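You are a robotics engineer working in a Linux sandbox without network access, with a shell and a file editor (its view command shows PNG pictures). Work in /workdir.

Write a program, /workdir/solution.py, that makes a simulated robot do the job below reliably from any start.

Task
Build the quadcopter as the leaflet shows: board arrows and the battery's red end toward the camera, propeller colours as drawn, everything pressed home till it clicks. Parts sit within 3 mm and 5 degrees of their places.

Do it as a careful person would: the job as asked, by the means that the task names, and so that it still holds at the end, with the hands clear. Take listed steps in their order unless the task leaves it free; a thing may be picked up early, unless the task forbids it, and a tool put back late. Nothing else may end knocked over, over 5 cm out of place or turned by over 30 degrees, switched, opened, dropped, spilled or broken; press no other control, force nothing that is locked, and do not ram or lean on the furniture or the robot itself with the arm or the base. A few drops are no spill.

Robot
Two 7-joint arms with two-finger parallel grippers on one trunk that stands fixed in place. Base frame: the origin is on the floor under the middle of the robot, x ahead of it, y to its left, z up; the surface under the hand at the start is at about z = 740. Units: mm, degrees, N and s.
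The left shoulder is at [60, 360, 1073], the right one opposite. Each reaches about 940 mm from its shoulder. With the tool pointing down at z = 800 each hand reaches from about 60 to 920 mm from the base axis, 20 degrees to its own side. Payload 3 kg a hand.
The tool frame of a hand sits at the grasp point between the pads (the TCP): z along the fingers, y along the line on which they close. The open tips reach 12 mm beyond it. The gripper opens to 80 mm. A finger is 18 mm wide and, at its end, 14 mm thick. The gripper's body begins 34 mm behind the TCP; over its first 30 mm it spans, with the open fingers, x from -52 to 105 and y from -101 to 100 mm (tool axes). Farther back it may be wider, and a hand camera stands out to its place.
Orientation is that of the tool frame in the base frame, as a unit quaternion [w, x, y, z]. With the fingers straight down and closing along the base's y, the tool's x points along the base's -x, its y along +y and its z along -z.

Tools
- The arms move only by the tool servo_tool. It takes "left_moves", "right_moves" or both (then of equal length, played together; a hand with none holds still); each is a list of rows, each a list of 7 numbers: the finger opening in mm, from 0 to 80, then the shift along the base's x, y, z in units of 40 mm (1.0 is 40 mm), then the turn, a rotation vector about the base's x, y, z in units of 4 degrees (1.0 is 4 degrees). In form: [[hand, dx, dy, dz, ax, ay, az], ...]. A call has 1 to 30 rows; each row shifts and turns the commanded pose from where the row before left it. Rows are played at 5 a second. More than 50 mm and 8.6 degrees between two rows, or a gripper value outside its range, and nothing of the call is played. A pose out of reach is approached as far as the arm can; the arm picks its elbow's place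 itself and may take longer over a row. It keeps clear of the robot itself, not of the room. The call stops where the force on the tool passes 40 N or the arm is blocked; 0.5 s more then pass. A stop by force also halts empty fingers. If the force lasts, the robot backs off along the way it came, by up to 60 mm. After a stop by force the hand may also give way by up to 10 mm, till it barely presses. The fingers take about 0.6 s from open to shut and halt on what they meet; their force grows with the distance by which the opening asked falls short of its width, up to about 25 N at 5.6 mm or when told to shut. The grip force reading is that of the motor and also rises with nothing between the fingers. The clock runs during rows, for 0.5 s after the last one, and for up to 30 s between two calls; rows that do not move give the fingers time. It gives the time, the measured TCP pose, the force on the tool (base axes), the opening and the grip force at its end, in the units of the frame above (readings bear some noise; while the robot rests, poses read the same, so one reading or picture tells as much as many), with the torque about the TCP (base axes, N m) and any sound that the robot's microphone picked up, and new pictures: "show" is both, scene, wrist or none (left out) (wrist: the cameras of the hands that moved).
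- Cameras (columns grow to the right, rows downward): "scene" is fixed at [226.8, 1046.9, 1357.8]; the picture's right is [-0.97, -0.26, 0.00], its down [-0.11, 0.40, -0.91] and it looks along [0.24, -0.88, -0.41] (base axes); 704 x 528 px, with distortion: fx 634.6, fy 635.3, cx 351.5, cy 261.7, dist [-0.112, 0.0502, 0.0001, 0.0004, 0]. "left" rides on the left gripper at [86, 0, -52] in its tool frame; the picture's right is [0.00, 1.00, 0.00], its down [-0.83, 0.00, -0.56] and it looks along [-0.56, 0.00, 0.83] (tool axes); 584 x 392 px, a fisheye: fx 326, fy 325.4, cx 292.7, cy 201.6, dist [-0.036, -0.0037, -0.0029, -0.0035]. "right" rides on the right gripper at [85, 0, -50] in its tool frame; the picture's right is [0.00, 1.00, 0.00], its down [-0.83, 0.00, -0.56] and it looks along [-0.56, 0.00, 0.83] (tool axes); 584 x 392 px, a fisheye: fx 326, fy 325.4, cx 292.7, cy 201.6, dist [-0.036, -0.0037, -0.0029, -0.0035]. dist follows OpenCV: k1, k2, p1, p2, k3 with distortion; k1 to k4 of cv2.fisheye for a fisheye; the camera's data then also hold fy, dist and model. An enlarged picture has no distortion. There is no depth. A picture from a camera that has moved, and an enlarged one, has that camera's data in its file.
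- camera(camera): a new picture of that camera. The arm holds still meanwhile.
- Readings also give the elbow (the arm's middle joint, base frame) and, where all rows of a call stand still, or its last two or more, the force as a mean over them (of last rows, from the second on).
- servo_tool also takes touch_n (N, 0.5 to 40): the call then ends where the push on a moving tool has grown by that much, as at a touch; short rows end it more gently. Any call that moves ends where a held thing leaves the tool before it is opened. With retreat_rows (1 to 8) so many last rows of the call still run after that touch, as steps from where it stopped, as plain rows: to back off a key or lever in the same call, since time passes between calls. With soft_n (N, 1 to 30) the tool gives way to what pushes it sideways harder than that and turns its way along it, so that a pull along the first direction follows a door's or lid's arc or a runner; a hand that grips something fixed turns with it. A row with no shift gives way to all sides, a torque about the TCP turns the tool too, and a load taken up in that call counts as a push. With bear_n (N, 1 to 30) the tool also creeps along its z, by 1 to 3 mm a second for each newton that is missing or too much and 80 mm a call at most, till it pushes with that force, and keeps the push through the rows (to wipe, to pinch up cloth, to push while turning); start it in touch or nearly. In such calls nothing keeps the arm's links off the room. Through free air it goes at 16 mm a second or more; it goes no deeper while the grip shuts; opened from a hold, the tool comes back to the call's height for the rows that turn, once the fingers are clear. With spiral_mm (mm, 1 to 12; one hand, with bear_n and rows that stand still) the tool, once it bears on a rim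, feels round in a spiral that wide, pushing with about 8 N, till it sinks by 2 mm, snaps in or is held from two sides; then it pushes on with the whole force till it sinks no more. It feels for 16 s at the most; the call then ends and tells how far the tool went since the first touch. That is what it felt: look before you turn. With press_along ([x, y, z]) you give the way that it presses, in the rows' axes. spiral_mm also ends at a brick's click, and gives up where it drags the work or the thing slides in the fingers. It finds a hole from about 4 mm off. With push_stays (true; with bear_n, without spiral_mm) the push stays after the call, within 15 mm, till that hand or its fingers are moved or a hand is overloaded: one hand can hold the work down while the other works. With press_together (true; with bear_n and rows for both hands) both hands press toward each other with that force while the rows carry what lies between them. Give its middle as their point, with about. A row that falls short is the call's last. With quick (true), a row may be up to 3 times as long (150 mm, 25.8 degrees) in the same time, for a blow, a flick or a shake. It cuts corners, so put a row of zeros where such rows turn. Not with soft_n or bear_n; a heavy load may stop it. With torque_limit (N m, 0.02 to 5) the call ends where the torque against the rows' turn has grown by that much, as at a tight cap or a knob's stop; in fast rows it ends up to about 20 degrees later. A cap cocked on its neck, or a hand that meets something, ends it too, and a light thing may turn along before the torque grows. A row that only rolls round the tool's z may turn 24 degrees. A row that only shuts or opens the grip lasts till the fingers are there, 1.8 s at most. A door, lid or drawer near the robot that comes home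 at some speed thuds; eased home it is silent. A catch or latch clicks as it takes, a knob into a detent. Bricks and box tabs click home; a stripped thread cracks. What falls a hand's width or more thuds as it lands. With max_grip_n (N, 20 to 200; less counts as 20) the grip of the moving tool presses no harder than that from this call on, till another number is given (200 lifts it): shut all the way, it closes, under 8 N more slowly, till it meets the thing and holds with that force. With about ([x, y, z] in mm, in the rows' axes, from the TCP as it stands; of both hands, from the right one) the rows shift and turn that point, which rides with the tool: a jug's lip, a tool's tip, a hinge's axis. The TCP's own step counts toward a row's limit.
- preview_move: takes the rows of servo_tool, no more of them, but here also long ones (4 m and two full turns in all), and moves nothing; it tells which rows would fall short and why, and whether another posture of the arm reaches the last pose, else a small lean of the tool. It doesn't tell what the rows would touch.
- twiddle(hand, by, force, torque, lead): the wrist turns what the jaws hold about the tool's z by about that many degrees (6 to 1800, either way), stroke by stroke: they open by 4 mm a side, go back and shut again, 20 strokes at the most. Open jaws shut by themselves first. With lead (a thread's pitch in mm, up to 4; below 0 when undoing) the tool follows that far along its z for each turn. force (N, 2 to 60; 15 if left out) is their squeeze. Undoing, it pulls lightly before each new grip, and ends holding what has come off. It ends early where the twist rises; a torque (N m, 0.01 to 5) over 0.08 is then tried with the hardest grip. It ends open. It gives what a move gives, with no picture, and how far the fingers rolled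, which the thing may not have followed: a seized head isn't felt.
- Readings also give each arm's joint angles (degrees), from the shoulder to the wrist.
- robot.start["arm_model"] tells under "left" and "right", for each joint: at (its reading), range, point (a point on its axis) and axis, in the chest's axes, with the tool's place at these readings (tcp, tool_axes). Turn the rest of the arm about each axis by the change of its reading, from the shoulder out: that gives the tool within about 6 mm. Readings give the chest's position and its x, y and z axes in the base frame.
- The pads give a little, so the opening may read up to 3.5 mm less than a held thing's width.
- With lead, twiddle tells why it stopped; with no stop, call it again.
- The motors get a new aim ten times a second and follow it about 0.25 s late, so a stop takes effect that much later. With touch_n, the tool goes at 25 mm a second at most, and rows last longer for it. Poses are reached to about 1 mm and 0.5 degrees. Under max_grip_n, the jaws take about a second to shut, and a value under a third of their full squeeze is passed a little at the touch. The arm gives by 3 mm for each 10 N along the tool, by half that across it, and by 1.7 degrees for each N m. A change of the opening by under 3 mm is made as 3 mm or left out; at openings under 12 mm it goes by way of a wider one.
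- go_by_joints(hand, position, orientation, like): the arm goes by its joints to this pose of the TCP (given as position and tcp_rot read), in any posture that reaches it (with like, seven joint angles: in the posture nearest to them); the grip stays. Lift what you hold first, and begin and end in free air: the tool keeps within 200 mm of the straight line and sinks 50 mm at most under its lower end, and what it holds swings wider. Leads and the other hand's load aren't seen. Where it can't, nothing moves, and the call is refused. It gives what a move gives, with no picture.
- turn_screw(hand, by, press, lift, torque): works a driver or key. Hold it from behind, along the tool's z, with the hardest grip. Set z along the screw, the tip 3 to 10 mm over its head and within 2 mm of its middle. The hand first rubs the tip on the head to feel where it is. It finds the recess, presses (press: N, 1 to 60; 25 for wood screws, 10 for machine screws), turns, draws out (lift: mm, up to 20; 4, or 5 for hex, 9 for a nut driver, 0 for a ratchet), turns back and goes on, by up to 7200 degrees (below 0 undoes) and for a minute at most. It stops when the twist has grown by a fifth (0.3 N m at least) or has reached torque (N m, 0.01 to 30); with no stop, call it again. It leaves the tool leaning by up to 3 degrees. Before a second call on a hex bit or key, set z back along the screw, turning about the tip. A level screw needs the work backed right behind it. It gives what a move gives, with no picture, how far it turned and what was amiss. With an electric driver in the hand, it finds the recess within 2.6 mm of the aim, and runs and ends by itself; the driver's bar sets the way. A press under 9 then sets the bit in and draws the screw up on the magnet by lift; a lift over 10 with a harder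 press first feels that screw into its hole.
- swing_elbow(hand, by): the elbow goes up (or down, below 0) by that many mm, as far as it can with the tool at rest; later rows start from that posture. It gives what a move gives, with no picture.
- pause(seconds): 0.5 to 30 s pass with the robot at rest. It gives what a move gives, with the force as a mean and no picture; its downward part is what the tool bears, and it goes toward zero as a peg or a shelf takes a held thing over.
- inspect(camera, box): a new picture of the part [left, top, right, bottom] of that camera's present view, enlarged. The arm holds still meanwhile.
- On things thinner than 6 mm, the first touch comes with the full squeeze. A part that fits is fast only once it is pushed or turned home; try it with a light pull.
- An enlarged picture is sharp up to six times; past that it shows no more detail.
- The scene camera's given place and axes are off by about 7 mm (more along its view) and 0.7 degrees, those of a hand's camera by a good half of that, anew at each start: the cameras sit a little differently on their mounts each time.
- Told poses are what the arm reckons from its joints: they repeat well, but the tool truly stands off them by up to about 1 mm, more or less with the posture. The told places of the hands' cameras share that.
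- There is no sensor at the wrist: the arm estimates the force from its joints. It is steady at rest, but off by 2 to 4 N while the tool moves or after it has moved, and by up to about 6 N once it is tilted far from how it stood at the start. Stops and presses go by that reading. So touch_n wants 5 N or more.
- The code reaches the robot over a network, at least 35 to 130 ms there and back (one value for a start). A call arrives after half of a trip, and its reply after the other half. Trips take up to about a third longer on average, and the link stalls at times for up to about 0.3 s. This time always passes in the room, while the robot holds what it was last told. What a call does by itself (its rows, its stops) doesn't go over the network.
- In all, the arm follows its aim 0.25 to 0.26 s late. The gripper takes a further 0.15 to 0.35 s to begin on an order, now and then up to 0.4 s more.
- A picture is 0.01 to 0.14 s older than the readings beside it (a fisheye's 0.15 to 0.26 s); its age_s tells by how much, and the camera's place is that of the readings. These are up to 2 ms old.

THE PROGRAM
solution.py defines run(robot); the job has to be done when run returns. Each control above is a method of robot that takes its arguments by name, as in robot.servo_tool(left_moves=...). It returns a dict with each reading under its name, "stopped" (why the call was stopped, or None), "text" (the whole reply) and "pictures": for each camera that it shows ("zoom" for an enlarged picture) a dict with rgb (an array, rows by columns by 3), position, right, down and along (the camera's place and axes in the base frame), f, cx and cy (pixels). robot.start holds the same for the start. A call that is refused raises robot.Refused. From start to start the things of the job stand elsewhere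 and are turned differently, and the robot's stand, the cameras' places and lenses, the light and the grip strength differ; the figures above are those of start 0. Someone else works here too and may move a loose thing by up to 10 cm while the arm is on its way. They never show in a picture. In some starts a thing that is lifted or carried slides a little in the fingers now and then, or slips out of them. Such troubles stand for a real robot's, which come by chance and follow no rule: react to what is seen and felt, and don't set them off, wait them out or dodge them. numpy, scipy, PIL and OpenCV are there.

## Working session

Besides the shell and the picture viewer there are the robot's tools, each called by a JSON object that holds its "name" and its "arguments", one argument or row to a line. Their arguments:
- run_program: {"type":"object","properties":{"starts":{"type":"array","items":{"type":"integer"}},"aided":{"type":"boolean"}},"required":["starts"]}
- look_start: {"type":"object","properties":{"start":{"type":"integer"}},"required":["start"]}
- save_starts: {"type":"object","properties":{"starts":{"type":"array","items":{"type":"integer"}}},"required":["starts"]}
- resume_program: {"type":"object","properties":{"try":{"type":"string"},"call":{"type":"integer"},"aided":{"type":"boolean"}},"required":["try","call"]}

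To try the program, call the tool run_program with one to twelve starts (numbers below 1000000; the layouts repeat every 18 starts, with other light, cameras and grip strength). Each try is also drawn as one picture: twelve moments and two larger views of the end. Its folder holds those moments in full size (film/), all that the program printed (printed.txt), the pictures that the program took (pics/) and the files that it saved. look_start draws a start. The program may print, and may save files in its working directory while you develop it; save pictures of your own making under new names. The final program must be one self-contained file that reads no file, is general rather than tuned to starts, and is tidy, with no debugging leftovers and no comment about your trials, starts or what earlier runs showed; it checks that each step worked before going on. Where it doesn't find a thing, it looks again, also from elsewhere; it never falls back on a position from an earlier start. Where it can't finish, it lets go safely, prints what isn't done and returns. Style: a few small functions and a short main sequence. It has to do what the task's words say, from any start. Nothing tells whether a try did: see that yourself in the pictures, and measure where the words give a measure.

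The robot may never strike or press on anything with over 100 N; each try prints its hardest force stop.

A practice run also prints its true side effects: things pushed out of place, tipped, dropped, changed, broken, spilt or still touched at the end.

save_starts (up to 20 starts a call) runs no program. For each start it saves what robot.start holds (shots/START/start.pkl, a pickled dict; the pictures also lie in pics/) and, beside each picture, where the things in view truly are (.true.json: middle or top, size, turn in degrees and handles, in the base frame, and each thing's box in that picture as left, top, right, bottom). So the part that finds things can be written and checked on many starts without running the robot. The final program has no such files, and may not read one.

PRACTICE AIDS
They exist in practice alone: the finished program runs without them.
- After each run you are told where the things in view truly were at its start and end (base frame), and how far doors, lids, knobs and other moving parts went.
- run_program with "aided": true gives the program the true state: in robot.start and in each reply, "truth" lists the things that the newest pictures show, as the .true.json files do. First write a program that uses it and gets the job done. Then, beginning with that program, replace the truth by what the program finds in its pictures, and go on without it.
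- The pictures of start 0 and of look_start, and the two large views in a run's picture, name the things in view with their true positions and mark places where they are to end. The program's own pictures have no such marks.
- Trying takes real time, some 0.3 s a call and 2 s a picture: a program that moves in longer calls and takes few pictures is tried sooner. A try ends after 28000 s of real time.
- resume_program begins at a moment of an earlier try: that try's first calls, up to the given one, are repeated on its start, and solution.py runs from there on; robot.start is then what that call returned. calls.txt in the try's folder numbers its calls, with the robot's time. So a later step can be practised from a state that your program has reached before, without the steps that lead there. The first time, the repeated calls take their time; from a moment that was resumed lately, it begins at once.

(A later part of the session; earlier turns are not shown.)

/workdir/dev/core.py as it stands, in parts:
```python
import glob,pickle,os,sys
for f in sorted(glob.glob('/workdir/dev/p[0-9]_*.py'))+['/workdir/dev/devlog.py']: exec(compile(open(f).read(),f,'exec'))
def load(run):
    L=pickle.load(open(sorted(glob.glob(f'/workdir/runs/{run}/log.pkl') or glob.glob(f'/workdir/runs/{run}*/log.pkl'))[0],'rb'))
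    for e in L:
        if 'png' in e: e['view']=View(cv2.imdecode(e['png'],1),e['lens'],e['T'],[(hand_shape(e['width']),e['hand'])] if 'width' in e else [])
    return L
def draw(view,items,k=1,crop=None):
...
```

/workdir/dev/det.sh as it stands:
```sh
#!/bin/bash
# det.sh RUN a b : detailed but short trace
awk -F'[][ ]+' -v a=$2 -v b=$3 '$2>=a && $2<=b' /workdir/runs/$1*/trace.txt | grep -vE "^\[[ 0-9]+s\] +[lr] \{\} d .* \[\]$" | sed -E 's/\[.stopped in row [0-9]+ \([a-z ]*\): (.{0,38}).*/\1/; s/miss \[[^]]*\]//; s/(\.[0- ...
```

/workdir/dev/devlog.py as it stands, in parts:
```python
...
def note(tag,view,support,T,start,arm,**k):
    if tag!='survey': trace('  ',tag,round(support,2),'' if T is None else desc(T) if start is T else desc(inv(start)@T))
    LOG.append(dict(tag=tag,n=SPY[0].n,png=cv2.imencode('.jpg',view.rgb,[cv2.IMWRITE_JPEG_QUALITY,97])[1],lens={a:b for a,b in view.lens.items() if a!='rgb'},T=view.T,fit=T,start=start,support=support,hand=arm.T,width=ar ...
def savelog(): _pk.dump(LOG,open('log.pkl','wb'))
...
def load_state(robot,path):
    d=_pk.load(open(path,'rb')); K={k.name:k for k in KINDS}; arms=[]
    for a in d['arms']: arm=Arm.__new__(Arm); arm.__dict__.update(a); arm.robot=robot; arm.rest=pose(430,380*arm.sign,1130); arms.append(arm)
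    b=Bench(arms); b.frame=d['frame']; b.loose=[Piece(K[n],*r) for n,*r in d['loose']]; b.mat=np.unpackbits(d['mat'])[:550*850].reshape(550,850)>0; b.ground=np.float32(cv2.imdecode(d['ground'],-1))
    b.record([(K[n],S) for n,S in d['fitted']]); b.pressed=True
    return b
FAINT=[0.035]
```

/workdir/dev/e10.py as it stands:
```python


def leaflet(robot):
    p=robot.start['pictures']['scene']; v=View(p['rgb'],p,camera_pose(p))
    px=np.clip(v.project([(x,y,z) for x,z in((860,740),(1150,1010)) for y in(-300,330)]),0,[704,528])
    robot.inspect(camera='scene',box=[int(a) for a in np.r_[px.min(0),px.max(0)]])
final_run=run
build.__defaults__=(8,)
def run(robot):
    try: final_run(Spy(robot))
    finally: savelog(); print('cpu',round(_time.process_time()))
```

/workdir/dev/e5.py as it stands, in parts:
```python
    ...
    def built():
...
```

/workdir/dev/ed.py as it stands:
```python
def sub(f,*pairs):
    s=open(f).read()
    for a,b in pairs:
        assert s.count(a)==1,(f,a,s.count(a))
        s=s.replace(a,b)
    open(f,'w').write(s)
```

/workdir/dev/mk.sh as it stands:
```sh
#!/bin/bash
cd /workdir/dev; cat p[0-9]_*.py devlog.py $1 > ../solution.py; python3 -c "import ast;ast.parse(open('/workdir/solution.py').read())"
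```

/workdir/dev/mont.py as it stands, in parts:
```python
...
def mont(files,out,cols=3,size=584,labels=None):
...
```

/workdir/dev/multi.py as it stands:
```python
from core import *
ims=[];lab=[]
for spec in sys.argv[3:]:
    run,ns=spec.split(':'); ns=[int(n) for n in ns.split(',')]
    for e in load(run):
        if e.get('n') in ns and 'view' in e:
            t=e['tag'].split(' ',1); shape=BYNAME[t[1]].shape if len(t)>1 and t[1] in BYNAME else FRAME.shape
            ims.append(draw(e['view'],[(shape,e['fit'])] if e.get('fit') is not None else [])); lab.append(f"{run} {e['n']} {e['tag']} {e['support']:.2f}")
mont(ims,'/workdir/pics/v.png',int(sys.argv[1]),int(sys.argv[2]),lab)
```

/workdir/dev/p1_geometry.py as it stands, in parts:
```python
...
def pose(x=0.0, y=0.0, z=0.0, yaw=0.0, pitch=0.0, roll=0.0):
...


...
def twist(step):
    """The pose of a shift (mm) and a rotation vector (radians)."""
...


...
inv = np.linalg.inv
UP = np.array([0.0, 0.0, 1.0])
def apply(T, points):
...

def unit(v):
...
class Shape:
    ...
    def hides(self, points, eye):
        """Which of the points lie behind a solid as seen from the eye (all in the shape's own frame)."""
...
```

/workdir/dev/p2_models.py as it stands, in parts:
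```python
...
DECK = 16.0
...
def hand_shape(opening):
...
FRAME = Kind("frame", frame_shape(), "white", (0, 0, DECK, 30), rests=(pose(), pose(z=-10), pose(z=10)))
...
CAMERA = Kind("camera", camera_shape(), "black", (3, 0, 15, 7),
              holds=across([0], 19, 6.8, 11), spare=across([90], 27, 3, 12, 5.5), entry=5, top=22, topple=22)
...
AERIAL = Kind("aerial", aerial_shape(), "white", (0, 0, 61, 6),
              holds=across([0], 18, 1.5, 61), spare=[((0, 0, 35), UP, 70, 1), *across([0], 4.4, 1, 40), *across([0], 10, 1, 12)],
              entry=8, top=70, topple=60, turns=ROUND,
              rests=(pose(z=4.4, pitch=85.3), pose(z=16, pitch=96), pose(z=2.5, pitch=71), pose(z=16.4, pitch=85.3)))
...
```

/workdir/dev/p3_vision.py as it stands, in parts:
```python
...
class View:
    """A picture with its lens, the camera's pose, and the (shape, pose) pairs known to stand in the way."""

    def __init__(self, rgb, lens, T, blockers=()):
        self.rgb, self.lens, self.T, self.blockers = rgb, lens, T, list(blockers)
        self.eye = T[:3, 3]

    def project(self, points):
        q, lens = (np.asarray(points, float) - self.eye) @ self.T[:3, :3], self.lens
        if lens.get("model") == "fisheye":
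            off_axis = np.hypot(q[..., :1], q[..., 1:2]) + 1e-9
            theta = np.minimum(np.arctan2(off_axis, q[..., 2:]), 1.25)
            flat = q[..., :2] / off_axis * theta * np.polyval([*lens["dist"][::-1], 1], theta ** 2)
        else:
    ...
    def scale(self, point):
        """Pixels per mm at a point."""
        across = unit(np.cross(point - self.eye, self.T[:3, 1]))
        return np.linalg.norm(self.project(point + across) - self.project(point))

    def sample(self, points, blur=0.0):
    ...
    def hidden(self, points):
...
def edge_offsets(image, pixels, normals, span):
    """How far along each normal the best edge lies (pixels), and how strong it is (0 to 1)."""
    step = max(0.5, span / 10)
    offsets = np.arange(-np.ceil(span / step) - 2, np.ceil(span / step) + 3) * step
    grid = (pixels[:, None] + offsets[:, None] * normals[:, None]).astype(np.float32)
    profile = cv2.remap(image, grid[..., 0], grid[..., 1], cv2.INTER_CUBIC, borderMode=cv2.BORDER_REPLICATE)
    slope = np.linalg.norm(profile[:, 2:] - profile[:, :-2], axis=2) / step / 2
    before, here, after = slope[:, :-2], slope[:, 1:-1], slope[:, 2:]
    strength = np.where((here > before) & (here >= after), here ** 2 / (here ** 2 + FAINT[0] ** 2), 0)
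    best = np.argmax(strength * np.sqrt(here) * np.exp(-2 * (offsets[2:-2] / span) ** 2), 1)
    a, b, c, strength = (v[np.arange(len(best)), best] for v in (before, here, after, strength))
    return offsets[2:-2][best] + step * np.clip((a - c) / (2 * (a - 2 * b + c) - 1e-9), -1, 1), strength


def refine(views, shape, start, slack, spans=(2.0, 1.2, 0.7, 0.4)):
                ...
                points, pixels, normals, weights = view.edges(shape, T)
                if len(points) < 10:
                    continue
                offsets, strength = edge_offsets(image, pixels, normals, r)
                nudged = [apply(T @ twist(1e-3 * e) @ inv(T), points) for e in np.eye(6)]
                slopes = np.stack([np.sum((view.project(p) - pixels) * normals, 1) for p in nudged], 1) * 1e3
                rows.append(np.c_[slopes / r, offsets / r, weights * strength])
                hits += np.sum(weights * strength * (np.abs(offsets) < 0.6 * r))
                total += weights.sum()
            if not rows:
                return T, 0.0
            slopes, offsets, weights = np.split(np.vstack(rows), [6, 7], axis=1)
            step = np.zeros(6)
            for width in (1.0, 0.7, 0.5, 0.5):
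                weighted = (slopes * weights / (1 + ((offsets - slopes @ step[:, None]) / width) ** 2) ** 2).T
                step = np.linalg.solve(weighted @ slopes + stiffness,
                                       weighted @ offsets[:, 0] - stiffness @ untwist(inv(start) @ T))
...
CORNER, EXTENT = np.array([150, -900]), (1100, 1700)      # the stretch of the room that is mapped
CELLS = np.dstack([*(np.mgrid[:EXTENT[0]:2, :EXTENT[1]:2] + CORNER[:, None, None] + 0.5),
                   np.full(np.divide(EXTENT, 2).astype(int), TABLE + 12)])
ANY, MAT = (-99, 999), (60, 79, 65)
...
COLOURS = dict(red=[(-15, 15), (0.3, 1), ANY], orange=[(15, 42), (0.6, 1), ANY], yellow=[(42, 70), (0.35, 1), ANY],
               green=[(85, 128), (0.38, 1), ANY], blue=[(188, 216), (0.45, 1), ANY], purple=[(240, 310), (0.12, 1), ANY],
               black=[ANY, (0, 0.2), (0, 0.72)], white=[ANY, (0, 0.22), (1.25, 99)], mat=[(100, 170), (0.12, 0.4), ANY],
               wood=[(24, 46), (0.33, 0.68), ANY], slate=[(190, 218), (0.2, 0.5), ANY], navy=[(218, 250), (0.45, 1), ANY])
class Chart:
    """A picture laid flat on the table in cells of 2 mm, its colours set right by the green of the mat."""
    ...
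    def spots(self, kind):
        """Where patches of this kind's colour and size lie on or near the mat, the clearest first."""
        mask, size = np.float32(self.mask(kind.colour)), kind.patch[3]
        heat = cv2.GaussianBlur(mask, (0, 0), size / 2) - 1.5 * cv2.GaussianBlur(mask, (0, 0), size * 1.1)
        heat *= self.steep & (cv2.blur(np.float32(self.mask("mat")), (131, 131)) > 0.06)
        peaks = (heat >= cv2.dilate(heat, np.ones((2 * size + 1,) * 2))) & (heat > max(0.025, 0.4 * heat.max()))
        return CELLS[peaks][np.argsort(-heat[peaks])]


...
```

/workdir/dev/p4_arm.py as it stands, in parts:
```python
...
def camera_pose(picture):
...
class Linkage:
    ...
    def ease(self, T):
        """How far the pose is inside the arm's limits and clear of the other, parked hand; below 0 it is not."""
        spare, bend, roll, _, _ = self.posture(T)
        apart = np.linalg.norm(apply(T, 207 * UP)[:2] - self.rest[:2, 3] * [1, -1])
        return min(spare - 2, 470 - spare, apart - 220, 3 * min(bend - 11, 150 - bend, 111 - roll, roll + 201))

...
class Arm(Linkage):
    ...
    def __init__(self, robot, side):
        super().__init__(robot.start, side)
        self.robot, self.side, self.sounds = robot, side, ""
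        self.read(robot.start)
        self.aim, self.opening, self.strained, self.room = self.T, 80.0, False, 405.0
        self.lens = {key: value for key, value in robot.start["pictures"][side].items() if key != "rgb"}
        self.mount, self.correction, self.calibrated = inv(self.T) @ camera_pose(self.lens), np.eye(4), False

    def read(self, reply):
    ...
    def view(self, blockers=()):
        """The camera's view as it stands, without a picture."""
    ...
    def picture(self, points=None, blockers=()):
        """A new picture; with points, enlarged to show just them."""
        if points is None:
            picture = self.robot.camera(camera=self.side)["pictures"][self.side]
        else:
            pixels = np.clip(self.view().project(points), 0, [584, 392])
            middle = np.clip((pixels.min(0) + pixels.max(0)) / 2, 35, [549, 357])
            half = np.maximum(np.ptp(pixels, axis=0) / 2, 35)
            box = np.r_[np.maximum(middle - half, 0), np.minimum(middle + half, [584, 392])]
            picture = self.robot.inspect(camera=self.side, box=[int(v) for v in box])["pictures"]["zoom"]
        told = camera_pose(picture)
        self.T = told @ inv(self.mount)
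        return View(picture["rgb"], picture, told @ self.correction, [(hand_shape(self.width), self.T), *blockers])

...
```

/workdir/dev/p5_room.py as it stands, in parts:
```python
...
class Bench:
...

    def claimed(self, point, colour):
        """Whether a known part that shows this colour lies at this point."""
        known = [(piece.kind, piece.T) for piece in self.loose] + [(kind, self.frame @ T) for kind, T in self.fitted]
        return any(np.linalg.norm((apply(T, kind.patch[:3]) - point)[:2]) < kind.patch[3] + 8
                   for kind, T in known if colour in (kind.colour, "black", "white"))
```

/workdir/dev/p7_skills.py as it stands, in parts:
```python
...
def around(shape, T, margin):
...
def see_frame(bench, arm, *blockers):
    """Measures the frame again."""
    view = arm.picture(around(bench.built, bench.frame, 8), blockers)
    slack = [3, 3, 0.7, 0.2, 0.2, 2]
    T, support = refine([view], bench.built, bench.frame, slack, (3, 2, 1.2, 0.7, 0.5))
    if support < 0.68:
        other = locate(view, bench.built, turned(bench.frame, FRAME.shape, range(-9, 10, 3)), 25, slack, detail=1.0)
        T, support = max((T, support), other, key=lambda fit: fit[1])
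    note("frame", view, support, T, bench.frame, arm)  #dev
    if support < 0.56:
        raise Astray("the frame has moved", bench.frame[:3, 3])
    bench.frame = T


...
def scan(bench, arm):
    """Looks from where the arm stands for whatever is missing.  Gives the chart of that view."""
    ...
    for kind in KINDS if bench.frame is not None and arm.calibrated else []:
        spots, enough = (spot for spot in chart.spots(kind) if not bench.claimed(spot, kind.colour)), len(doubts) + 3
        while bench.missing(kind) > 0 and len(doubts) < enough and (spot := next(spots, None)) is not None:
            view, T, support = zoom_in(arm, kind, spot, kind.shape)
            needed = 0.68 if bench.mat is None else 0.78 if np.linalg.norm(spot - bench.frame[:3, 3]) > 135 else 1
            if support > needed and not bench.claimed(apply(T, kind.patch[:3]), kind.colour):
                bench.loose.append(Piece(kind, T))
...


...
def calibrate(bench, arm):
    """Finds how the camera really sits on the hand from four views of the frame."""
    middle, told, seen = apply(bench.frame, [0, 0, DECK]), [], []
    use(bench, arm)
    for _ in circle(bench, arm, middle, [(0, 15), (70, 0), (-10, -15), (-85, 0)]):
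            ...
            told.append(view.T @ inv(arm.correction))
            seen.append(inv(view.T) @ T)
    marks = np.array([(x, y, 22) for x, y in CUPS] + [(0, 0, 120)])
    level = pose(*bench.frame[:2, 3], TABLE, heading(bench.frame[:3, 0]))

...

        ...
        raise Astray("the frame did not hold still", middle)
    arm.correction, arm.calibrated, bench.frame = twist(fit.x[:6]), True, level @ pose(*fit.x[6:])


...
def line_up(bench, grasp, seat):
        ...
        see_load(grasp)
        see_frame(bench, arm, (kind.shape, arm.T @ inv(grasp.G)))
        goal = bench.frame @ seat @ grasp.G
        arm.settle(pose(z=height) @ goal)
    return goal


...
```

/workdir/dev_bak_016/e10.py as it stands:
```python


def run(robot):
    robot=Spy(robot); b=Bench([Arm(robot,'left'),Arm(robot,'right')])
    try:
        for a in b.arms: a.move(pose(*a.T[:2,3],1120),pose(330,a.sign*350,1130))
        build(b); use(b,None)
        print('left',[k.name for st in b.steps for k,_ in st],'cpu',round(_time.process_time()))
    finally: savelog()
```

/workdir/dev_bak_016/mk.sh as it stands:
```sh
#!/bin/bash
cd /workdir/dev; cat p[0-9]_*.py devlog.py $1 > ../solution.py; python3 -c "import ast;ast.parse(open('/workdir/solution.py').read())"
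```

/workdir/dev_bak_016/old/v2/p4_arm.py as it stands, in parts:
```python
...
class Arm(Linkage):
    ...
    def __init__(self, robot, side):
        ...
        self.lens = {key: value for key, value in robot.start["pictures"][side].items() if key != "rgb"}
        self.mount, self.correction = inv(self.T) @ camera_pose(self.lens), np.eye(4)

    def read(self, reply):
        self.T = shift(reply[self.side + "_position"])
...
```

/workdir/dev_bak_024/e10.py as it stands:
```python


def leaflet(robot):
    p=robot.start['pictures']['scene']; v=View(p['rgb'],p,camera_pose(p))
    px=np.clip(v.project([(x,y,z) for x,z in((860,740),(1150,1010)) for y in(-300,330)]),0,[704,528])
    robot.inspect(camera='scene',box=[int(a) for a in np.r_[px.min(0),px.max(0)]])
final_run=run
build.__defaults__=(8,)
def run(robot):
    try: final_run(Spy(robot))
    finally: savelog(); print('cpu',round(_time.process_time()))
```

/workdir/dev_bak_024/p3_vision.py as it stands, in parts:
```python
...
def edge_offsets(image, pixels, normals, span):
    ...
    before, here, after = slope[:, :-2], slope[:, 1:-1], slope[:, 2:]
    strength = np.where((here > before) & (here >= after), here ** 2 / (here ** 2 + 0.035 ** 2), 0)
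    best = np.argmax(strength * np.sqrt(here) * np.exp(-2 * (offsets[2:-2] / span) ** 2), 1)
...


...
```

```bash
cd /workdir/dev; cat > /tmp/a.py <<'EOF'
import sys,re; sys.path.insert(0,'/workdir/dev')
from ed import sub
sub('p3_vision.py',('FAINT[0] ** 2','0.035 ** 2'),
('''        across = unit(np.cross(point - self.eye, self.T[:3, 1]))
        return np.linalg.norm(self.project(point + across) - self.project(point))
''','''        ray = point - self.eye
        return self.lens["f"] / max(ray @ self.T[:3, 2], 0.5 * np.linalg.norm(ray))
'''),
('''    """A picture with its lens, the camera's pose, and the (shape, pose) pairs known to stand in the way."""

    def __init__(self, rgb, lens, T, blockers=()):
        self.rgb, self.lens, self.T, self.blockers = rgb, lens, T, list(blockers)
''','''    """A picture with its lens, the camera's pose, the (shape, pose) pairs known to stand in the way, and how
    well edges show in it as against a usual camera."""

    def __init__(self, rgb, lens, T, blockers=(), clarity=1.0):
        self.rgb, self.lens, self.T, self.blockers, self.clarity = rgb, lens, T, list(blockers), clarity
'''),
('total += weights.sum()','total += weights.sum() * view.clarity'))
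sub('p4_arm.py',('''        self.mount, self.correction, self.calibrated = inv(self.T) @ camera_pose(self.lens), np.eye(4), False
''','''        self.mount, self.correction = inv(self.T) @ camera_pose(self.lens), np.eye(4)
        self.calibrated, self.clarity = False, 0.82
'''),('[(hand_shape(self.width), self.T), *blockers])','[(hand_shape(self.width), self.T), *blockers], self.clarity)'))
sub('p7_skills.py',('> 135 else 1\n','> 135 else np.inf\n'),
('''    """Finds how the camera really sits on the hand from four views of the frame."""
    middle, told, seen = apply(bench.frame, [0, 0, DECK]), [], []
''','''    """Finds how the camera really sits on the hand, and how clear it is, from four views of the frame."""
    middle, told, seen, shares = apply(bench.frame, [0, 0, DECK]), [], [], []
'''),('''            seen.append(inv(view.T) @ T)
''','''            seen.append(inv(view.T) @ T)
            shares.append(support * arm.clarity)
'''),
('''    arm.correction, arm.calibrated, bench.frame = twist(fit.x[:6]), True, level @ pose(*fit.x[6:])
''','''    arm.correction, arm.calibrated, arm.clarity = twist(fit.x[:6]), True, (np.mean(shares) / 0.8) ** 0.7
    bench.frame = level @ pose(*fit.x[6:])
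'''))
sub('devlog.py',('FAINT=[0.035]\n',''),("arm.robot=robot;","arm.robot=robot; arm.clarity=a.get('clarity',1.0);"),("side=arm.side,**k","side=arm.side,clarity=view.clarity,**k"))
sub('core.py',("if 'width' in e else [])","if 'width' in e else [],e.get('clarity',1.0))"))
EOF
python3 /tmp/a.py; grep -n TROUBLE /workdir/runs/027_start1[13]/trace.txt | cut -c1-150; n=$(grep -m1 "does not get" /workdir/runs/027_start11/trace.txt | awk -F'[][ ]+' '{print $2}'); grep -E "^\[ ?[0-9]+" /workdir/runs/027_start11/trace.txt | awk -F'[][ ]+' -v n=$n '$2>=n-4 && $2<=n+32' | grep -vE "spot|piece|frame" | cut -c1-230 | sed -E 's/(\.[0-9])[0-9]/\1/g; s/  +/ /g'
```

```text
/workdir/runs/027_start11/trace.txt:95:[145   212s] TROUBLE the camera has moved [443.48 179.31]
/workdir/runs/027_start11/trace.txt:151:[222   521s] TROUBLE the hand does not get there [299.08 294.67]
/workdir/runs/027_start11/trace.txt:169:[242   592s] TROUBLE the hand does not get there [284.36 329.25]
/workdir/runs/027_start11/trace.txt:171:[243   593s] TROUBLE the hand does not get there [200.19 276.2 ]
/workdir/runs/027_start13/trace.txt:159:[252   369s] TROUBLE the frame has moved [568.59  87.35]
[222 521s] r {} d miss [ 3.6 -31.4 -1.7] F [-0.8 3.4 -0.2] w 80.1 []
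[222 521s] TROUBLE the hand does not get there [299.0 294.6]
[231 534s] r {} d miss [ 0.0 -0.7 1.9] F [-2.9 2.1 -0.4] w 80.1 []
[231 534s] walk right 15 11 7 [350.4 193.0 888.0 77.2 -14.8 -0.1] [ 18.6 31.1 42.4 119.9 -34.9 26. 5.9] [ 63.9 22.8 -1.4 121.5 11.4 21.4 -24.8]
[232 536s] swing right [ 24.5 28.7 36.3 120.5 -28.4 24.0 2.9] [ 22.9 29.2 38. 120.3 -29.6 24.6 2.6] [ 0.1 0.4 -0.4]
[233 537s] swing right [ 36.3 25.2 24.8 121.4 -15.0 21.8 -6.1] [ 35.7 25.2 25.5 121.4 -15.3 22.3 -7.4] [-0.1 -0.5 -0.1]
[234 538s] swing right [ 49.5 23.3 12.2 121.8 -1.7 21. -15.5] [ 48.1 23.3 13.6 121.7 -3. 21.4 -15.9] [ 0.2 -0.3 0. ]
[235 539s] swing right [ 63.9 22.8 -1.4 121.5 11.4 21.4 -24.8] [ 61.9 22.6 0.4 121.7 9.5 21.7 -24.7] [-0.2 -0.3 0.7]
[237 542s] odd camera 0.5 [ 353.7 244.0 752.1 48.7 -106.7 28.1]
[237 542s] odd camera 0.5 [ 353.7 244.0 752.1 48.7 -106.7 28.1]
[237 542s] odd camera 0.5 [ 353.7 244.0 752.1 48.7 -106.7 28.1]
[241 569s] odd camera 0.5 [ 276.2 138.1 792.5 -0.0 -138.4 -0.4]
[241 569s] odd camera 0.5 [ 276.2 138.1 792.5 -0.0 -138.4 -0.4]
[241 569s] odd camera 0.5 [ 276.2 138.1 792.5 -0.0 -138.4 -0.4]
[242 592s] r {} d miss [ 14.3 -43.7 0.8] F [-0.4 2.3 0.2] w 80.1 []
[242 592s] TROUBLE the hand does not get there [284.3 329.2]
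[243 593s] r {} d miss [ 63.4 -33.2 -37.0] F [-0.4 0.5 0.4] w 80.1 []
[243 593s] TROUBLE the hand does not get there [200.1 276.2 ]
[252 610s] odd camera 0.5 [288. 118.9 740.5 91.0 88.8 50.4]
[252 610s] odd camera 0.5 [288. 118.9 740.5 91.0 88.8 50.4]
[252 610s] odd camera 0.5 [288. 118.9 740.5 91.0 88.8 50.4]
```

```bash
cd /workdir/dev; ./det.sh 027_start11 138 290 | grep -vE "walk|swing|frame" | uniq | cut -c1-100 | awk '{printf "%s | ", $0} END {print ""}' | sed -E 's/\.[0-9]([] ])/\1/g; s/ -?0\.? -?0\.? ?\]/]/g' | cut -c1-4200; python3 multi.py 4 330 027_start13:250,251,252,255
```

```text
[139] l {'touch_n': 6} d [0 -0 2] F [-0 2 -1] w 8 the force on the tool changed by as  | [140] l {'bear_n': 15} d [-0 0 1] F [0 0 16] w 8 ['heard: snap'] | [143] result purple board clicked True 0 0 | [143] == relay camera 43 left [447 175 760 -45 12. -0] [466 -40 760 -105 12. -0] | [145] piece camera 0 [19 -5 12 -10] | [145] TROUBLE the camera has moved [443 179] | [148] piece battery 0 [-0 -0 0 -0] | [149] piece motor 0 [0 -0 -0 -9] | [150] piece aerial 0 [0 -0 0 0] | [153] spot camera 0 [289 194 752. -67] | [154] spot camera 0 [645 208 740 45] | [155] spot camera 0 [404 337 751 -75] | [155] odd camera 0  | [159] odd camera 0 [397 343 745 -160 -56 -28] | [163] odd camera 0 [633 213 755 14 79 -82] | [166] spot camera 0 [516 146 739 -112] | [167] spot camera 0 [663 196 739 -149] | [168] spot camera 0 [651 89 740 67] | [172] odd camera 0 [658 206 766 145 116 5] | [176] odd camera 0 [488 161 751 -41 49 -13] | [180] odd camera 0 [649 63 749 -65 -59 -10] | [183] spot camera 0 [407 330 751 -69] | [184] spot camera 0 [358 221 740 140] | [185] spot camera 0 [505 136 740 119] | [189] odd camera 0 [355 238 738 22 -64 12] | [192] spot camera 0 [801 36 740 -21] | [193] spot camera 0 [505 -117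 752. -170] | [194] spot camera 0 [405 342 740. -61] | [198] odd camera 0 [770 47 780 -34 -30 -60] | [202] odd camera 0 [492 -133 771 -27 123 -1] | [205] spot camera 0 [505 -141 752 158] | [206] spot camera 0 [560 165 752. 110] | [207] spot camera 0 [832 180 739 82] | [211] odd camera 0 [534 145 782 165 -45 36] | [215] odd camera 0 [794 186 780 31 40 33] | [219] spot camera 0 [404 316 739 97] | [220] spot camera 0 [486 133 739 0] | [221] spot camera 0 [636 16 740. 111] | [222] TROUBLE the hand does not get there [299 294] | [224] piece motor 0 [1 1 -0 -3] | [226] spot camera 0 [395 339 739 -82] | [227] spot camera 0 [279 149 739 -179] | [228] spot camera 0 [347 228 739 140] | [237] odd camera 0 [353 244 752 48 -106 28] | [241] odd camera 0 [276 138 792 -0 -138 -0] | [242] TROUBLE the hand does not get there [284 329] | [243] TROUBLE the hand does not get there [200 276 ] | [246] spot camera 0 [381 313 740 7] | [247] spot camera 0 [346 226 739 44] | [248] spot camera 0 [290 132 740. -179] | [252] odd camera 0 [288. 118 740 91 88 50] | [256] odd camera 0 [356 218 747 -75 -123 -4] | [260] odd camera 0 [414 336 742 -70 -61 49] | [264] spot camera 0 [664 196 740. -150.] | [265] spot camera 0 [477 -172 740 52] | [266] spot camera 0 [485 -248 740 170] | [266] == camera 15 right [485 -248 760 170 -12. -0. ] [569 186 776 109 -12 0] | [274] piece camera 0 [-1 0 -0 0] | [281] took 18 19 | [283] load camera 0 [1 -0 0 0 1 -0] | [288] load camera 0 [0 0. -0 0] | 
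```

View /workdir/pics/v.png

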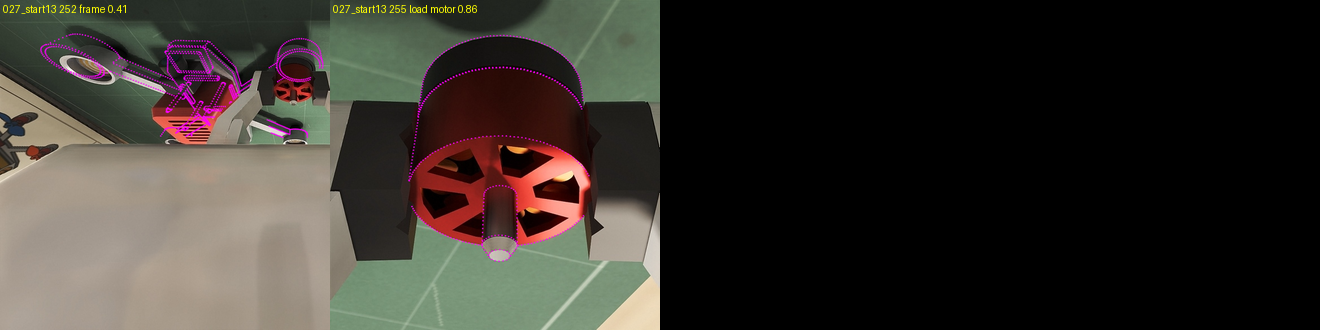

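```bash
cd /workdir/dev; ./det.sh 027_start13 243 256 | cut -c1-120; python3 - <<'EOF'
from core import *
L=[e for e in load('027_start11') if e['tag']=='spot camera']
L=L[:1]+L[1:-3:2][:14]+L[-3:]
mont([draw(e['view'],[(CAMERA.shape,e['fit'])] if i in(0,17) else []) for i,e in enumerate(L)],'/workdir/pics/v.png',6,190,[f"{e['n']} {e['support']:.2f}" for e in L])
EOF
```

```text
[243] frame 0.9 [0.3 0.2 -0.0 0.0 0.0 -0.0]
[247] load motor 0.8 [0.0 0.1 -0.1 0.5 -0.0 0. ]
[248] frame 0.9 [-0.0 -0.5 -0. -0.0 -0.0 -0.0]
[250] r {'touch_n': 6} d [0.2 0.4 4.3] F [-0.1 2.3 0.8] w 26.4 the force on the tool changed by as mu
[251] r {'bear_n': 8} d [0.1 1.5 2.7] F [-0.1 4. 2.5] w 26.4
[252] frame 0.4 [11.6 -1.2 -0.3 -1.7 0.1 0.0]
[252] TROUBLE the frame has moved [568.5 87.3]
[255] load motor 0.8 [-0.0 -0. 0.0 0.4 0.0 -0.0]
[256] r {'touch_n': 6} d [-45.8 48.3 -16.9] F [0.9 2.8 1.8] w 26.4 the force on the tool changed by as mu
```

View /workdir/pics/v.png

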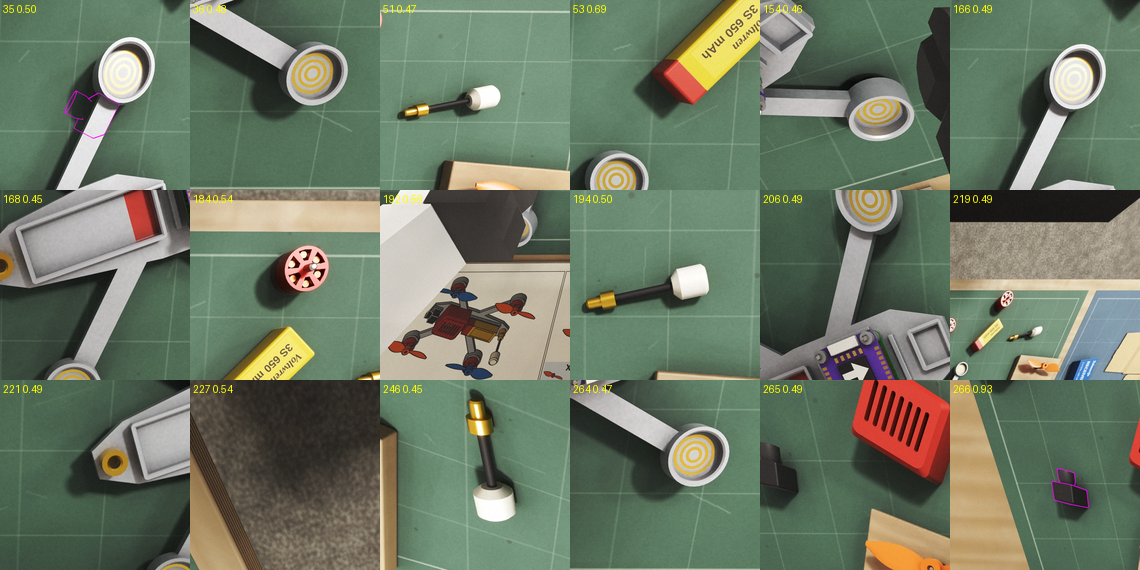

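```bash
cd /workdir/dev; cat > t8.py <<'EOF'
from core import *
import core
D=[]
for run in sorted(os.listdir('/workdir/runs')):
    if run[:3] not in('017','020','024','027') : continue
    L=load(run); c=[e for e in L if e['tag']=='spot camera' and e['support']>0.75]
    if not c: continue
    P=apply(c[0]['fit'],CAMERA.patch[:3]); first=min([e['n'] for e in L if e['tag'].startswith('piece')]+[999])
    for e in L:
        if e['tag']=='survey' and e['n']<first:
            ch=Chart(e['view']); ij=tuple(np.int32((P[:2]-CORNER)/2))
            if ch.shown[ij] and ch.steep[ij]:
                D.append((run,e['n'],P,ch.shown,ch.steep,[np.float16(f) for f in ch.features]))
pickle.dump(D,open('/tmp/black.pkl','wb')); print(len(D))
for run,n,P,sh,st,F in D[::4]:
    i,j=np.int32((P[:2]-CORNER)/2); print(run[4:],n,[np.percentile(f[i-4:i+5,j-4:j+5].astype(float),[20,50,80]).round(2).tolist() for f in F[1:]],end='; ')
EOF
python3 t8.py
```

```text
90
start1 5 [[0.22, 0.24, 0.24], [1.05, 1.08, 1.1]]; start1 47 [[0.28, 0.29, 0.31], [1.0, 1.01, 1.03]]; start1 64 [[0.21, 0.23, 0.24], [0.97, 0.99, 1.01]]; start7 58 [[0.05, 0.06, 0.17], [0.31, 0.34, 0.39]]; start10 16 [[0.04, 0.07, 0.09], [0.28, 0.43, 0.48]]; start14 5 [[0.07, 0.11, 0.17], [0.32, 0.48, 0.63]]; start14 53 [[0.04, 0.06, 0.09], [0.42, 0.5, 0.53]]; start3 16 [[0.05, 0.08, 0.09], [0.29, 0.42, 0.48]]; start18 5 [[0.06, 0.07, 0.1], [0.48, 0.51, 0.6]]; start18 57 [[0.08, 0.12, 0.13], [0.44, 0.52, 0.56]]; start22 17 [[0.04, 0.06, 0.09], [0.56, 0.59, 0.59]]; start22 75 [[0.04, 0.07, 0.09], [0.57, 0.6, 0.63]]; start24 35 [[0.02, 0.05, 0.08], [0.51, 0.55, 0.56]]; start24 58 [[0.03, 0.05, 0.06], [0.55, 0.66, 0.69]]; start27 79 [[0.05, 0.07, 0.1], [0.37, 0.43, 0.5]]; start27 121 [[0.08, 0.1, 0.14], [0.34, 0.43, 0.48]]; start11 10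 [[0.06, 0.09, 0.14], [0.26, 0.37, 0.5]]; start11 73 [[0.03, 0.06, 0.12], [0.48, 0.52, 0.56]]; start13 44 [[0.02, 0.06, 0.11], [0.45, 0.59, 0.62]]; start13 65 [[0.06, 0.09, 0.15], [0.35, 0.78, 0.83]]; start15 62 [[0.03, 0.04, 0.08], [0.36, 0.45, 0.47]]; start34 40 [[0.06, 0.06, 0.08], [0.58, 0.6, 0.62]]; start34 71 [[0.06, 0.07, 0.14], [0.2, 0.35, 0.54]]; 
```

```bash
cd /workdir/dev; cat > t9.py <<'EOF'
from core import *
D=[d for d in pickle.load(open('/tmp/black.pkl','rb')) if 'start1'!=d[0][4:]]
for sat,val,k,s1,s2 in [(0.2,0.72,1.5,.5,1.1),(0.12,0.72,1.5,.5,1.1),(0.12,0.9,1.5,.5,1.1),(0.12,0.9,1.0,.5,1.4),(0.10,0.9,1.0,.5,1.4),(0.14,0.9,1.0,.5,1.4),(0.14,0.9,1.0,.6,1.6),(0.12,0.9,1.2,.6,2),(0.14,0.9,1.2,.6,2),(0.16,0.9,1.2,.6,2)]:
    ranks=[];heats=[];ns=[];bad=[]
    for run,n,P,sh,st,F in D:
        m=lambda R: sh&np.all([(f>=a)&(f<=b) for f,(a,b) in zip(F,R)],0)
        mask=np.float32(m([ANY,(0,sat),(0,val)])); size=7
        heat=cv2.GaussianBlur(mask,(0,0),size*s1)-k*cv2.GaussianBlur(mask,(0,0),size*s2)
        heat*=st&(cv2.blur(np.float32(m(COLOURS['mat'])),(131,131))>0.06)
        pk=(heat>=cv2.dilate(heat,np.ones((15,15))))&(heat>max(0.025,0.4*heat.max()))
        S=CELLS[pk][np.argsort(-heat[pk])]; H=np.sort(heat[pk])[::-1]; d=np.linalg.norm((S-P)[:,:2],axis=1)
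        r=np.nonzero(d<14)[0]; ranks.append(r[0] if len(r) else 99); ns.append(len(S))
        if len(r): heats.append(H[r[0]])
        bad+=[h for h,x in zip(H,d) if x>25][:1]
    ranks=np.array(ranks); print(sat,val,k,s1,s2,'first',np.mean(ranks==0).round(2),'top3',np.mean(ranks<3).round(2),'none',np.mean(ranks==99).round(2),'n',np.mean(ns).round(1),'heat',np.percentile(heats,[5,20,50]).round(2),'bad',np.percentile(bad,[50,90]).round(2))
EOF
python3 t9.py
```

```text
0.2 0.72 1.5 0.5 1.1 first 0.44 top3 0.7 none 0.02 n 23.7 heat [0.15 0.21 0.26] bad [0.26 0.29]
0.12 0.72 1.5 0.5 1.1 first 0.96 top3 0.98 none 0.01 n 3.9 heat [0.23 0.3  0.34] bad [0.19 0.25]
0.12 0.9 1.5 0.5 1.1 first 0.99 top3 0.99 none 0.0 n 5.0 heat [0.24 0.31 0.34] bad [0.19 0.24]
0.12 0.9 1.0 0.5 1.4 first 0.95 top3 0.98 none 0.0 n 5.8 heat [0.38 0.54 0.58] bad [0.34 0.5 ]
0.1 0.9 1.0 0.5 1.4 first 0.9 top3 0.96 none 0.0 n 4.7 heat [0.31 0.47 0.53] bad [0.33 0.5 ]
0.14 0.9 1.0 0.5 1.4 first 0.95 top3 0.98 none 0.0 n 9.6 heat [0.43 0.56 0.6 ] bad [0.41 0.49]
0.14 0.9 1.0 0.6 1.6 first 0.93 top3 0.96 none 0.0 n 7.1 heat [0.34 0.48 0.54] bad [0.36 0.49]
0.12 0.9 1.2 0.6 2 first 0.85 top3 0.98 none 0.0 n 4.4 heat [0.31 0.47 0.53] bad [0.31 0.53]
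0.14 0.9 1.2 0.6 2 first 0.91 top3 0.96 none 0.0 n 6.2 heat [0.36 0.51 0.58] bad [0.38 0.52]
0.16 0.9 1.2 0.6 2 first 0.95 top3 0.98 none 0.0 n 9.3 heat [0.37 0.55 0.6 ] bad [0.41 0.5 ]
```

```bash
cd /workdir/dev; python3 - <<'EOF'
from core import *
L=[e for e in load('027_start13') if e['n'] in (248,252) and e['tag']=='frame']
ims=[draw(e['view'],[(FRAME.shape,e['start'])],2)[:560] for e in L]
cv2.imwrite('/workdir/pics/v.png',np.vstack(ims)[...,::-1])
print([ (e['lens']['f'],e['view'].rgb.shape) for e in L])
EOF
```

```text
[(245.4, (584, 584, 3)), (243.9, (584, 584, 3))]
```

View /workdir/pics/v.png

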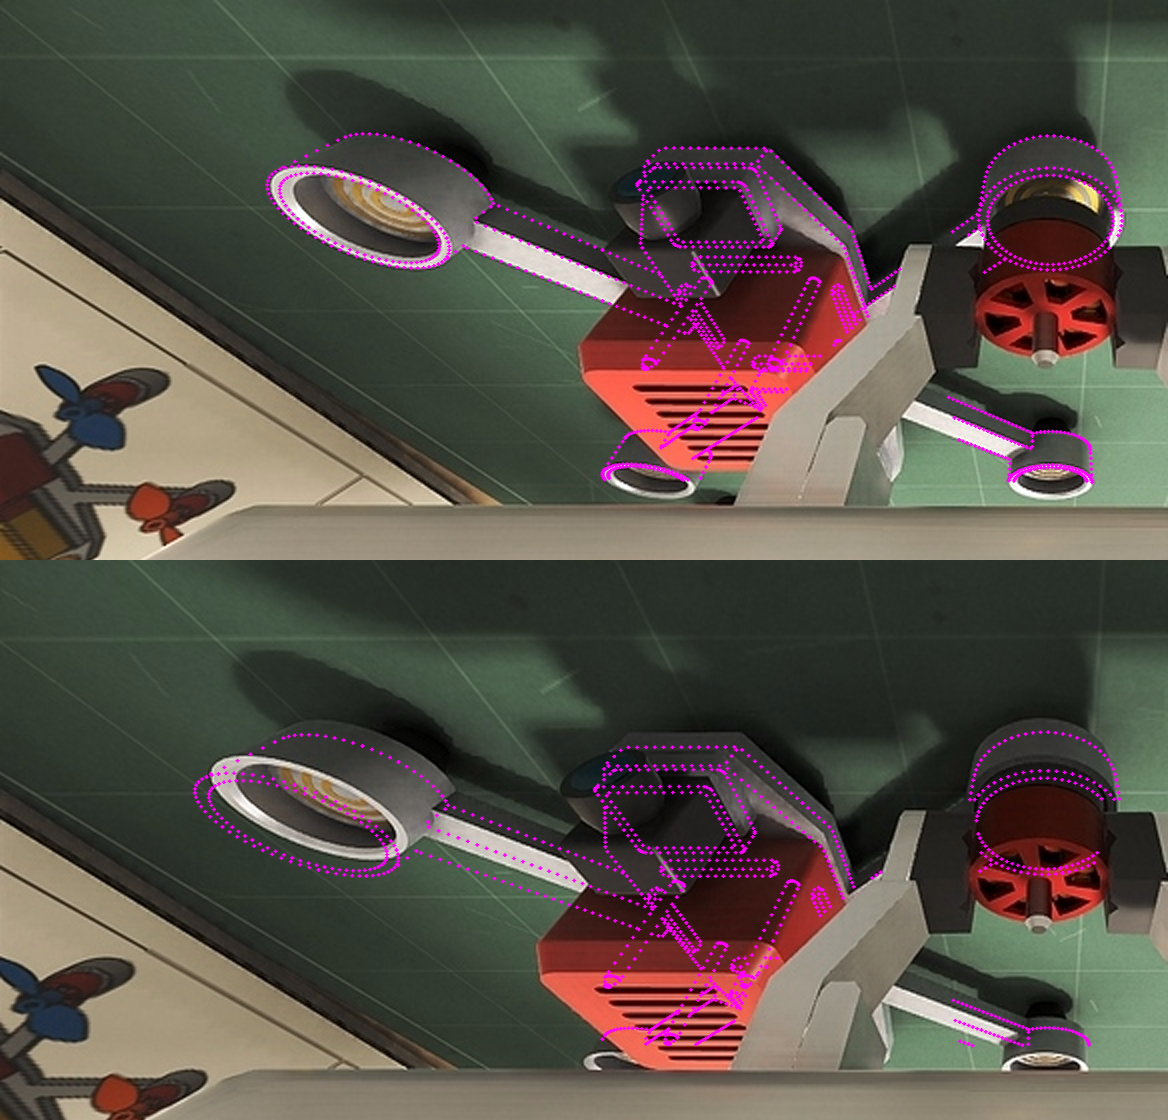

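```bash
cd /workdir/dev; cat > /tmp/a.py <<'EOF'
import sys,re; sys.path.insert(0,'/workdir/dev')
from ed import sub
sub('p3_vision.py',('black=[ANY, (0, 0.2), (0, 0.72)]','black=[ANY, (0, 0.12), (0, 0.9)]'),
('''        peaks = (heat >= cv2.dilate(heat, np.ones((2 * size + 1,) * 2))) & (heat > max(0.025, 0.4 * heat.max()))
''','''        least = max(0.15 if kind is CAMERA else 0.025, 0.4 * heat.max())
        peaks = (heat >= cv2.dilate(heat, np.ones((2 * size + 1,) * 2))) & (heat > least)
'''))
sub('p4_arm.py',('''        return min(spare - 2, 470 - spare, apart - 220, 3 * min(''','''        crossing = min(apart - 220, 0.6 * T[0, 3] + self.sign * T[1, 3])
        return min(spare - 2, 470 - spare, crossing, 3 * min('''))
sub('p7_skills.py',('''    view = arm.picture(around(bench.built, bench.frame, 8), blockers)
''','''    points = around(bench.built, bench.frame, 8)
    shown = ~arm.view([(hand_shape(arm.width), arm.T)]).hidden(points)
    view = arm.picture(points[shown] if shown.any() else None, blockers)
'''),
('''    see_frame(bench, arm, (kind.shape, arm.T @ inv(grasp.G)))
    if np.linalg.norm((bench.frame @ seat @ grasp.G - arm.T)[:2, 3]) > 4:
''','''    with suppress(Astray):      # the frame may hang askew on the part
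        see_frame(bench, arm, (kind.shape, arm.T @ inv(grasp.G)))
    if np.linalg.norm((bench.frame @ seat @ grasp.G - arm.T)[:2, 3]) > 4:
'''),
('''        spots, enough = (spot for spot in chart.spots(kind) if not bench.claimed(spot, kind.colour)), len(doubts) + 3
''','''        spots = sorted(chart.spots(kind), key=lambda spot: kind is AERIAL and bench.covers(spot))
        spots, enough = (spot for spot in spots if not bench.claimed(spot, kind.colour)), len(doubts) + 3
'''))
sub('p5_room.py',('''    def claimed(self, point, colour):''','''    def covers(self, point):
        """Whether the frame stands over this point of the table."""
        below = apply(inv(self.frame), [point]) * [1, 1, 0]
        return self.built.hides(below, below[0] + 500 * UP)[0]

    def claimed(self, point, colour):'''))
EOF
python3 /tmp/a.py; for r in /workdir/runs/02[047]*/; do s=$(ls $r | grep state_ | sed 's/state_//; s/.pkl//' | sort -n | head -1); [ -n "$s" ] && echo $r/state_$s.pkl; done > /tmp/states.txt; (head -8 /tmp/states.txt | xargs python3 plans.py > /tmp/p1.txt 2>&1 & tail -n +9 /tmp/states.txt | xargs python3 plans.py > /tmp/p2.txt 2>&1; wait); cat /tmp/p1.txt /tmp/p2.txt | sed -E 's/ +/ /g; s/\.([] ])/\1/g; s/.workdir.runs.//; s/..state.*//' | cut -c1-150
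```

```text
020_start10
 aerial [ 745 134 745 -156] direct 235 relay 139 left [ 689 109 754 -156 0 -0] -> [ 442 -106 745 -156] then 113 left [-156 40] [-144 -45] press 43 1.5
020_start12
 green board [786 46 740 -38] direct inf relay 47 left [785 46 757 -26 -12 -0] -> [ 470 0 740 -128] then 14 right [52 0] [90 -0] press 62 1.1s
 aerial [796 45 756 178] direct inf relay 180 left [736 46 754 178 0 -0] -> [ 501 47 756 -152] then 145 left [-152 40] [-90 -56] press 45 1.4s
020_start14
 aerial [895 185 743 178] direct 108 left [178 27] [-69 -44] press 40 0.3s
020_start3
 aerial [377 303 744 -30] direct 114 left [-30 40] [-85 -45] press 43 0.3s
024_start18
 aerial [477 167 745 -60] direct 144 left [-60 21] [-104 -65] press 50 0.4s
 blue propeller [ 756 -260 764 94] direct 129 relay 158 right [-95 40] [-93 40] press 53 1.6s
024_start22
 aerial [ 534 188 745 -137] direct 114 left [-137 40] [-130 -45] press 43 0.4s
 blue propeller [510 289 764 78] direct 52 left [-93 12] [-41 12] press 53 1.0s
 orange propeller [456 299 764 75] direct 60 left [-114 -12] [-39 -12] press 47 0.6s
024_start23
 aerial [496 248 745 8] direct 116 left [ 8 40] [-74 -46] press 49 0.4s
024_start24
 purple board [700 -75 740 -75] direct inf relay 76 right [700 -75 753 15 0 0] -> [380 60 740 -75] then 19 right [105 0] [90 0] press 60 0.9s
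 aerial [420 410 745 -88] direct 115 left [-88 40] [-90 -45] press 45 0.4s
024_start27
 green board [ 374 -267 740 153] direct 50 right [-27 21] [-88 21] press 50 0.2s
 purple board [ 389 -463 740 -134] direct 48 right [46 21] [-88 21] press 49 0.2s
 aerial [753 29 745 174] direct 115 right [174 40] [ 92 -45] press 31 0.4s
027_start11
 camera [443 179 740 134] direct inf relay 43 left [447 175 760 -46 12 -0] -> [468 -36 740 74] then 1 left [-106 0] [-70 -0] press 53 1.2s
 aerial [417 283 744 102] direct 142 left [-78 -27] [-130 59] press 48 0.4s
 orange propeller [487 382 764 80] direct 56 left [80 12] [-30 12] press 54 0.6s
027_start13
 aerial [727 277 744 31] direct inf relay 173 left [ 737 283 755 -149 12 -0] -> [428 -60 745 121] then 115 right [121 40] [130 -46] press 40 1.4s
027_start15
 green board [ 838 -187 740 47] direct 118 relay 60 right [ 837 -187 757 47 -12 -0] -> [ 590 -150 740 -163] then 14 right [17 0] [83 -0] press 63 1.0s
 aerial [663 268 744 144] direct 151 relay 137 left [614 304 753 -36 0 0] -> [ 565 -124 745 174] then 113 left [174 40] [-77 -45] press 49 1.4s
027_start17
 aerial [519 231 745 -14] direct inf relay 146 left [579 217 755 -14 12 0] -> [ 504 -80 745 -164] then 114 left [-164 40] [-91 -46] press 48 1.6s
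027_start34
 purple board [433 177 740 102] direct 57 left [-78 21] [100 21] press 64 0.2s
 aerial [508 104 745 109] direct 135 left [-71 -27] [-120 58] press 47 0.5s
 blue propeller [546 372 764 84] direct 52 left [-87 12] [-51 12] press 55 1.0s
 orange propeller [491 376 764 81] direct 55 left [-99 -12] [-40 -12] press 61 0.6s
```

```bash
cd /workdir/dev; ./mk.sh e10.py
```

```text
(no output)
```

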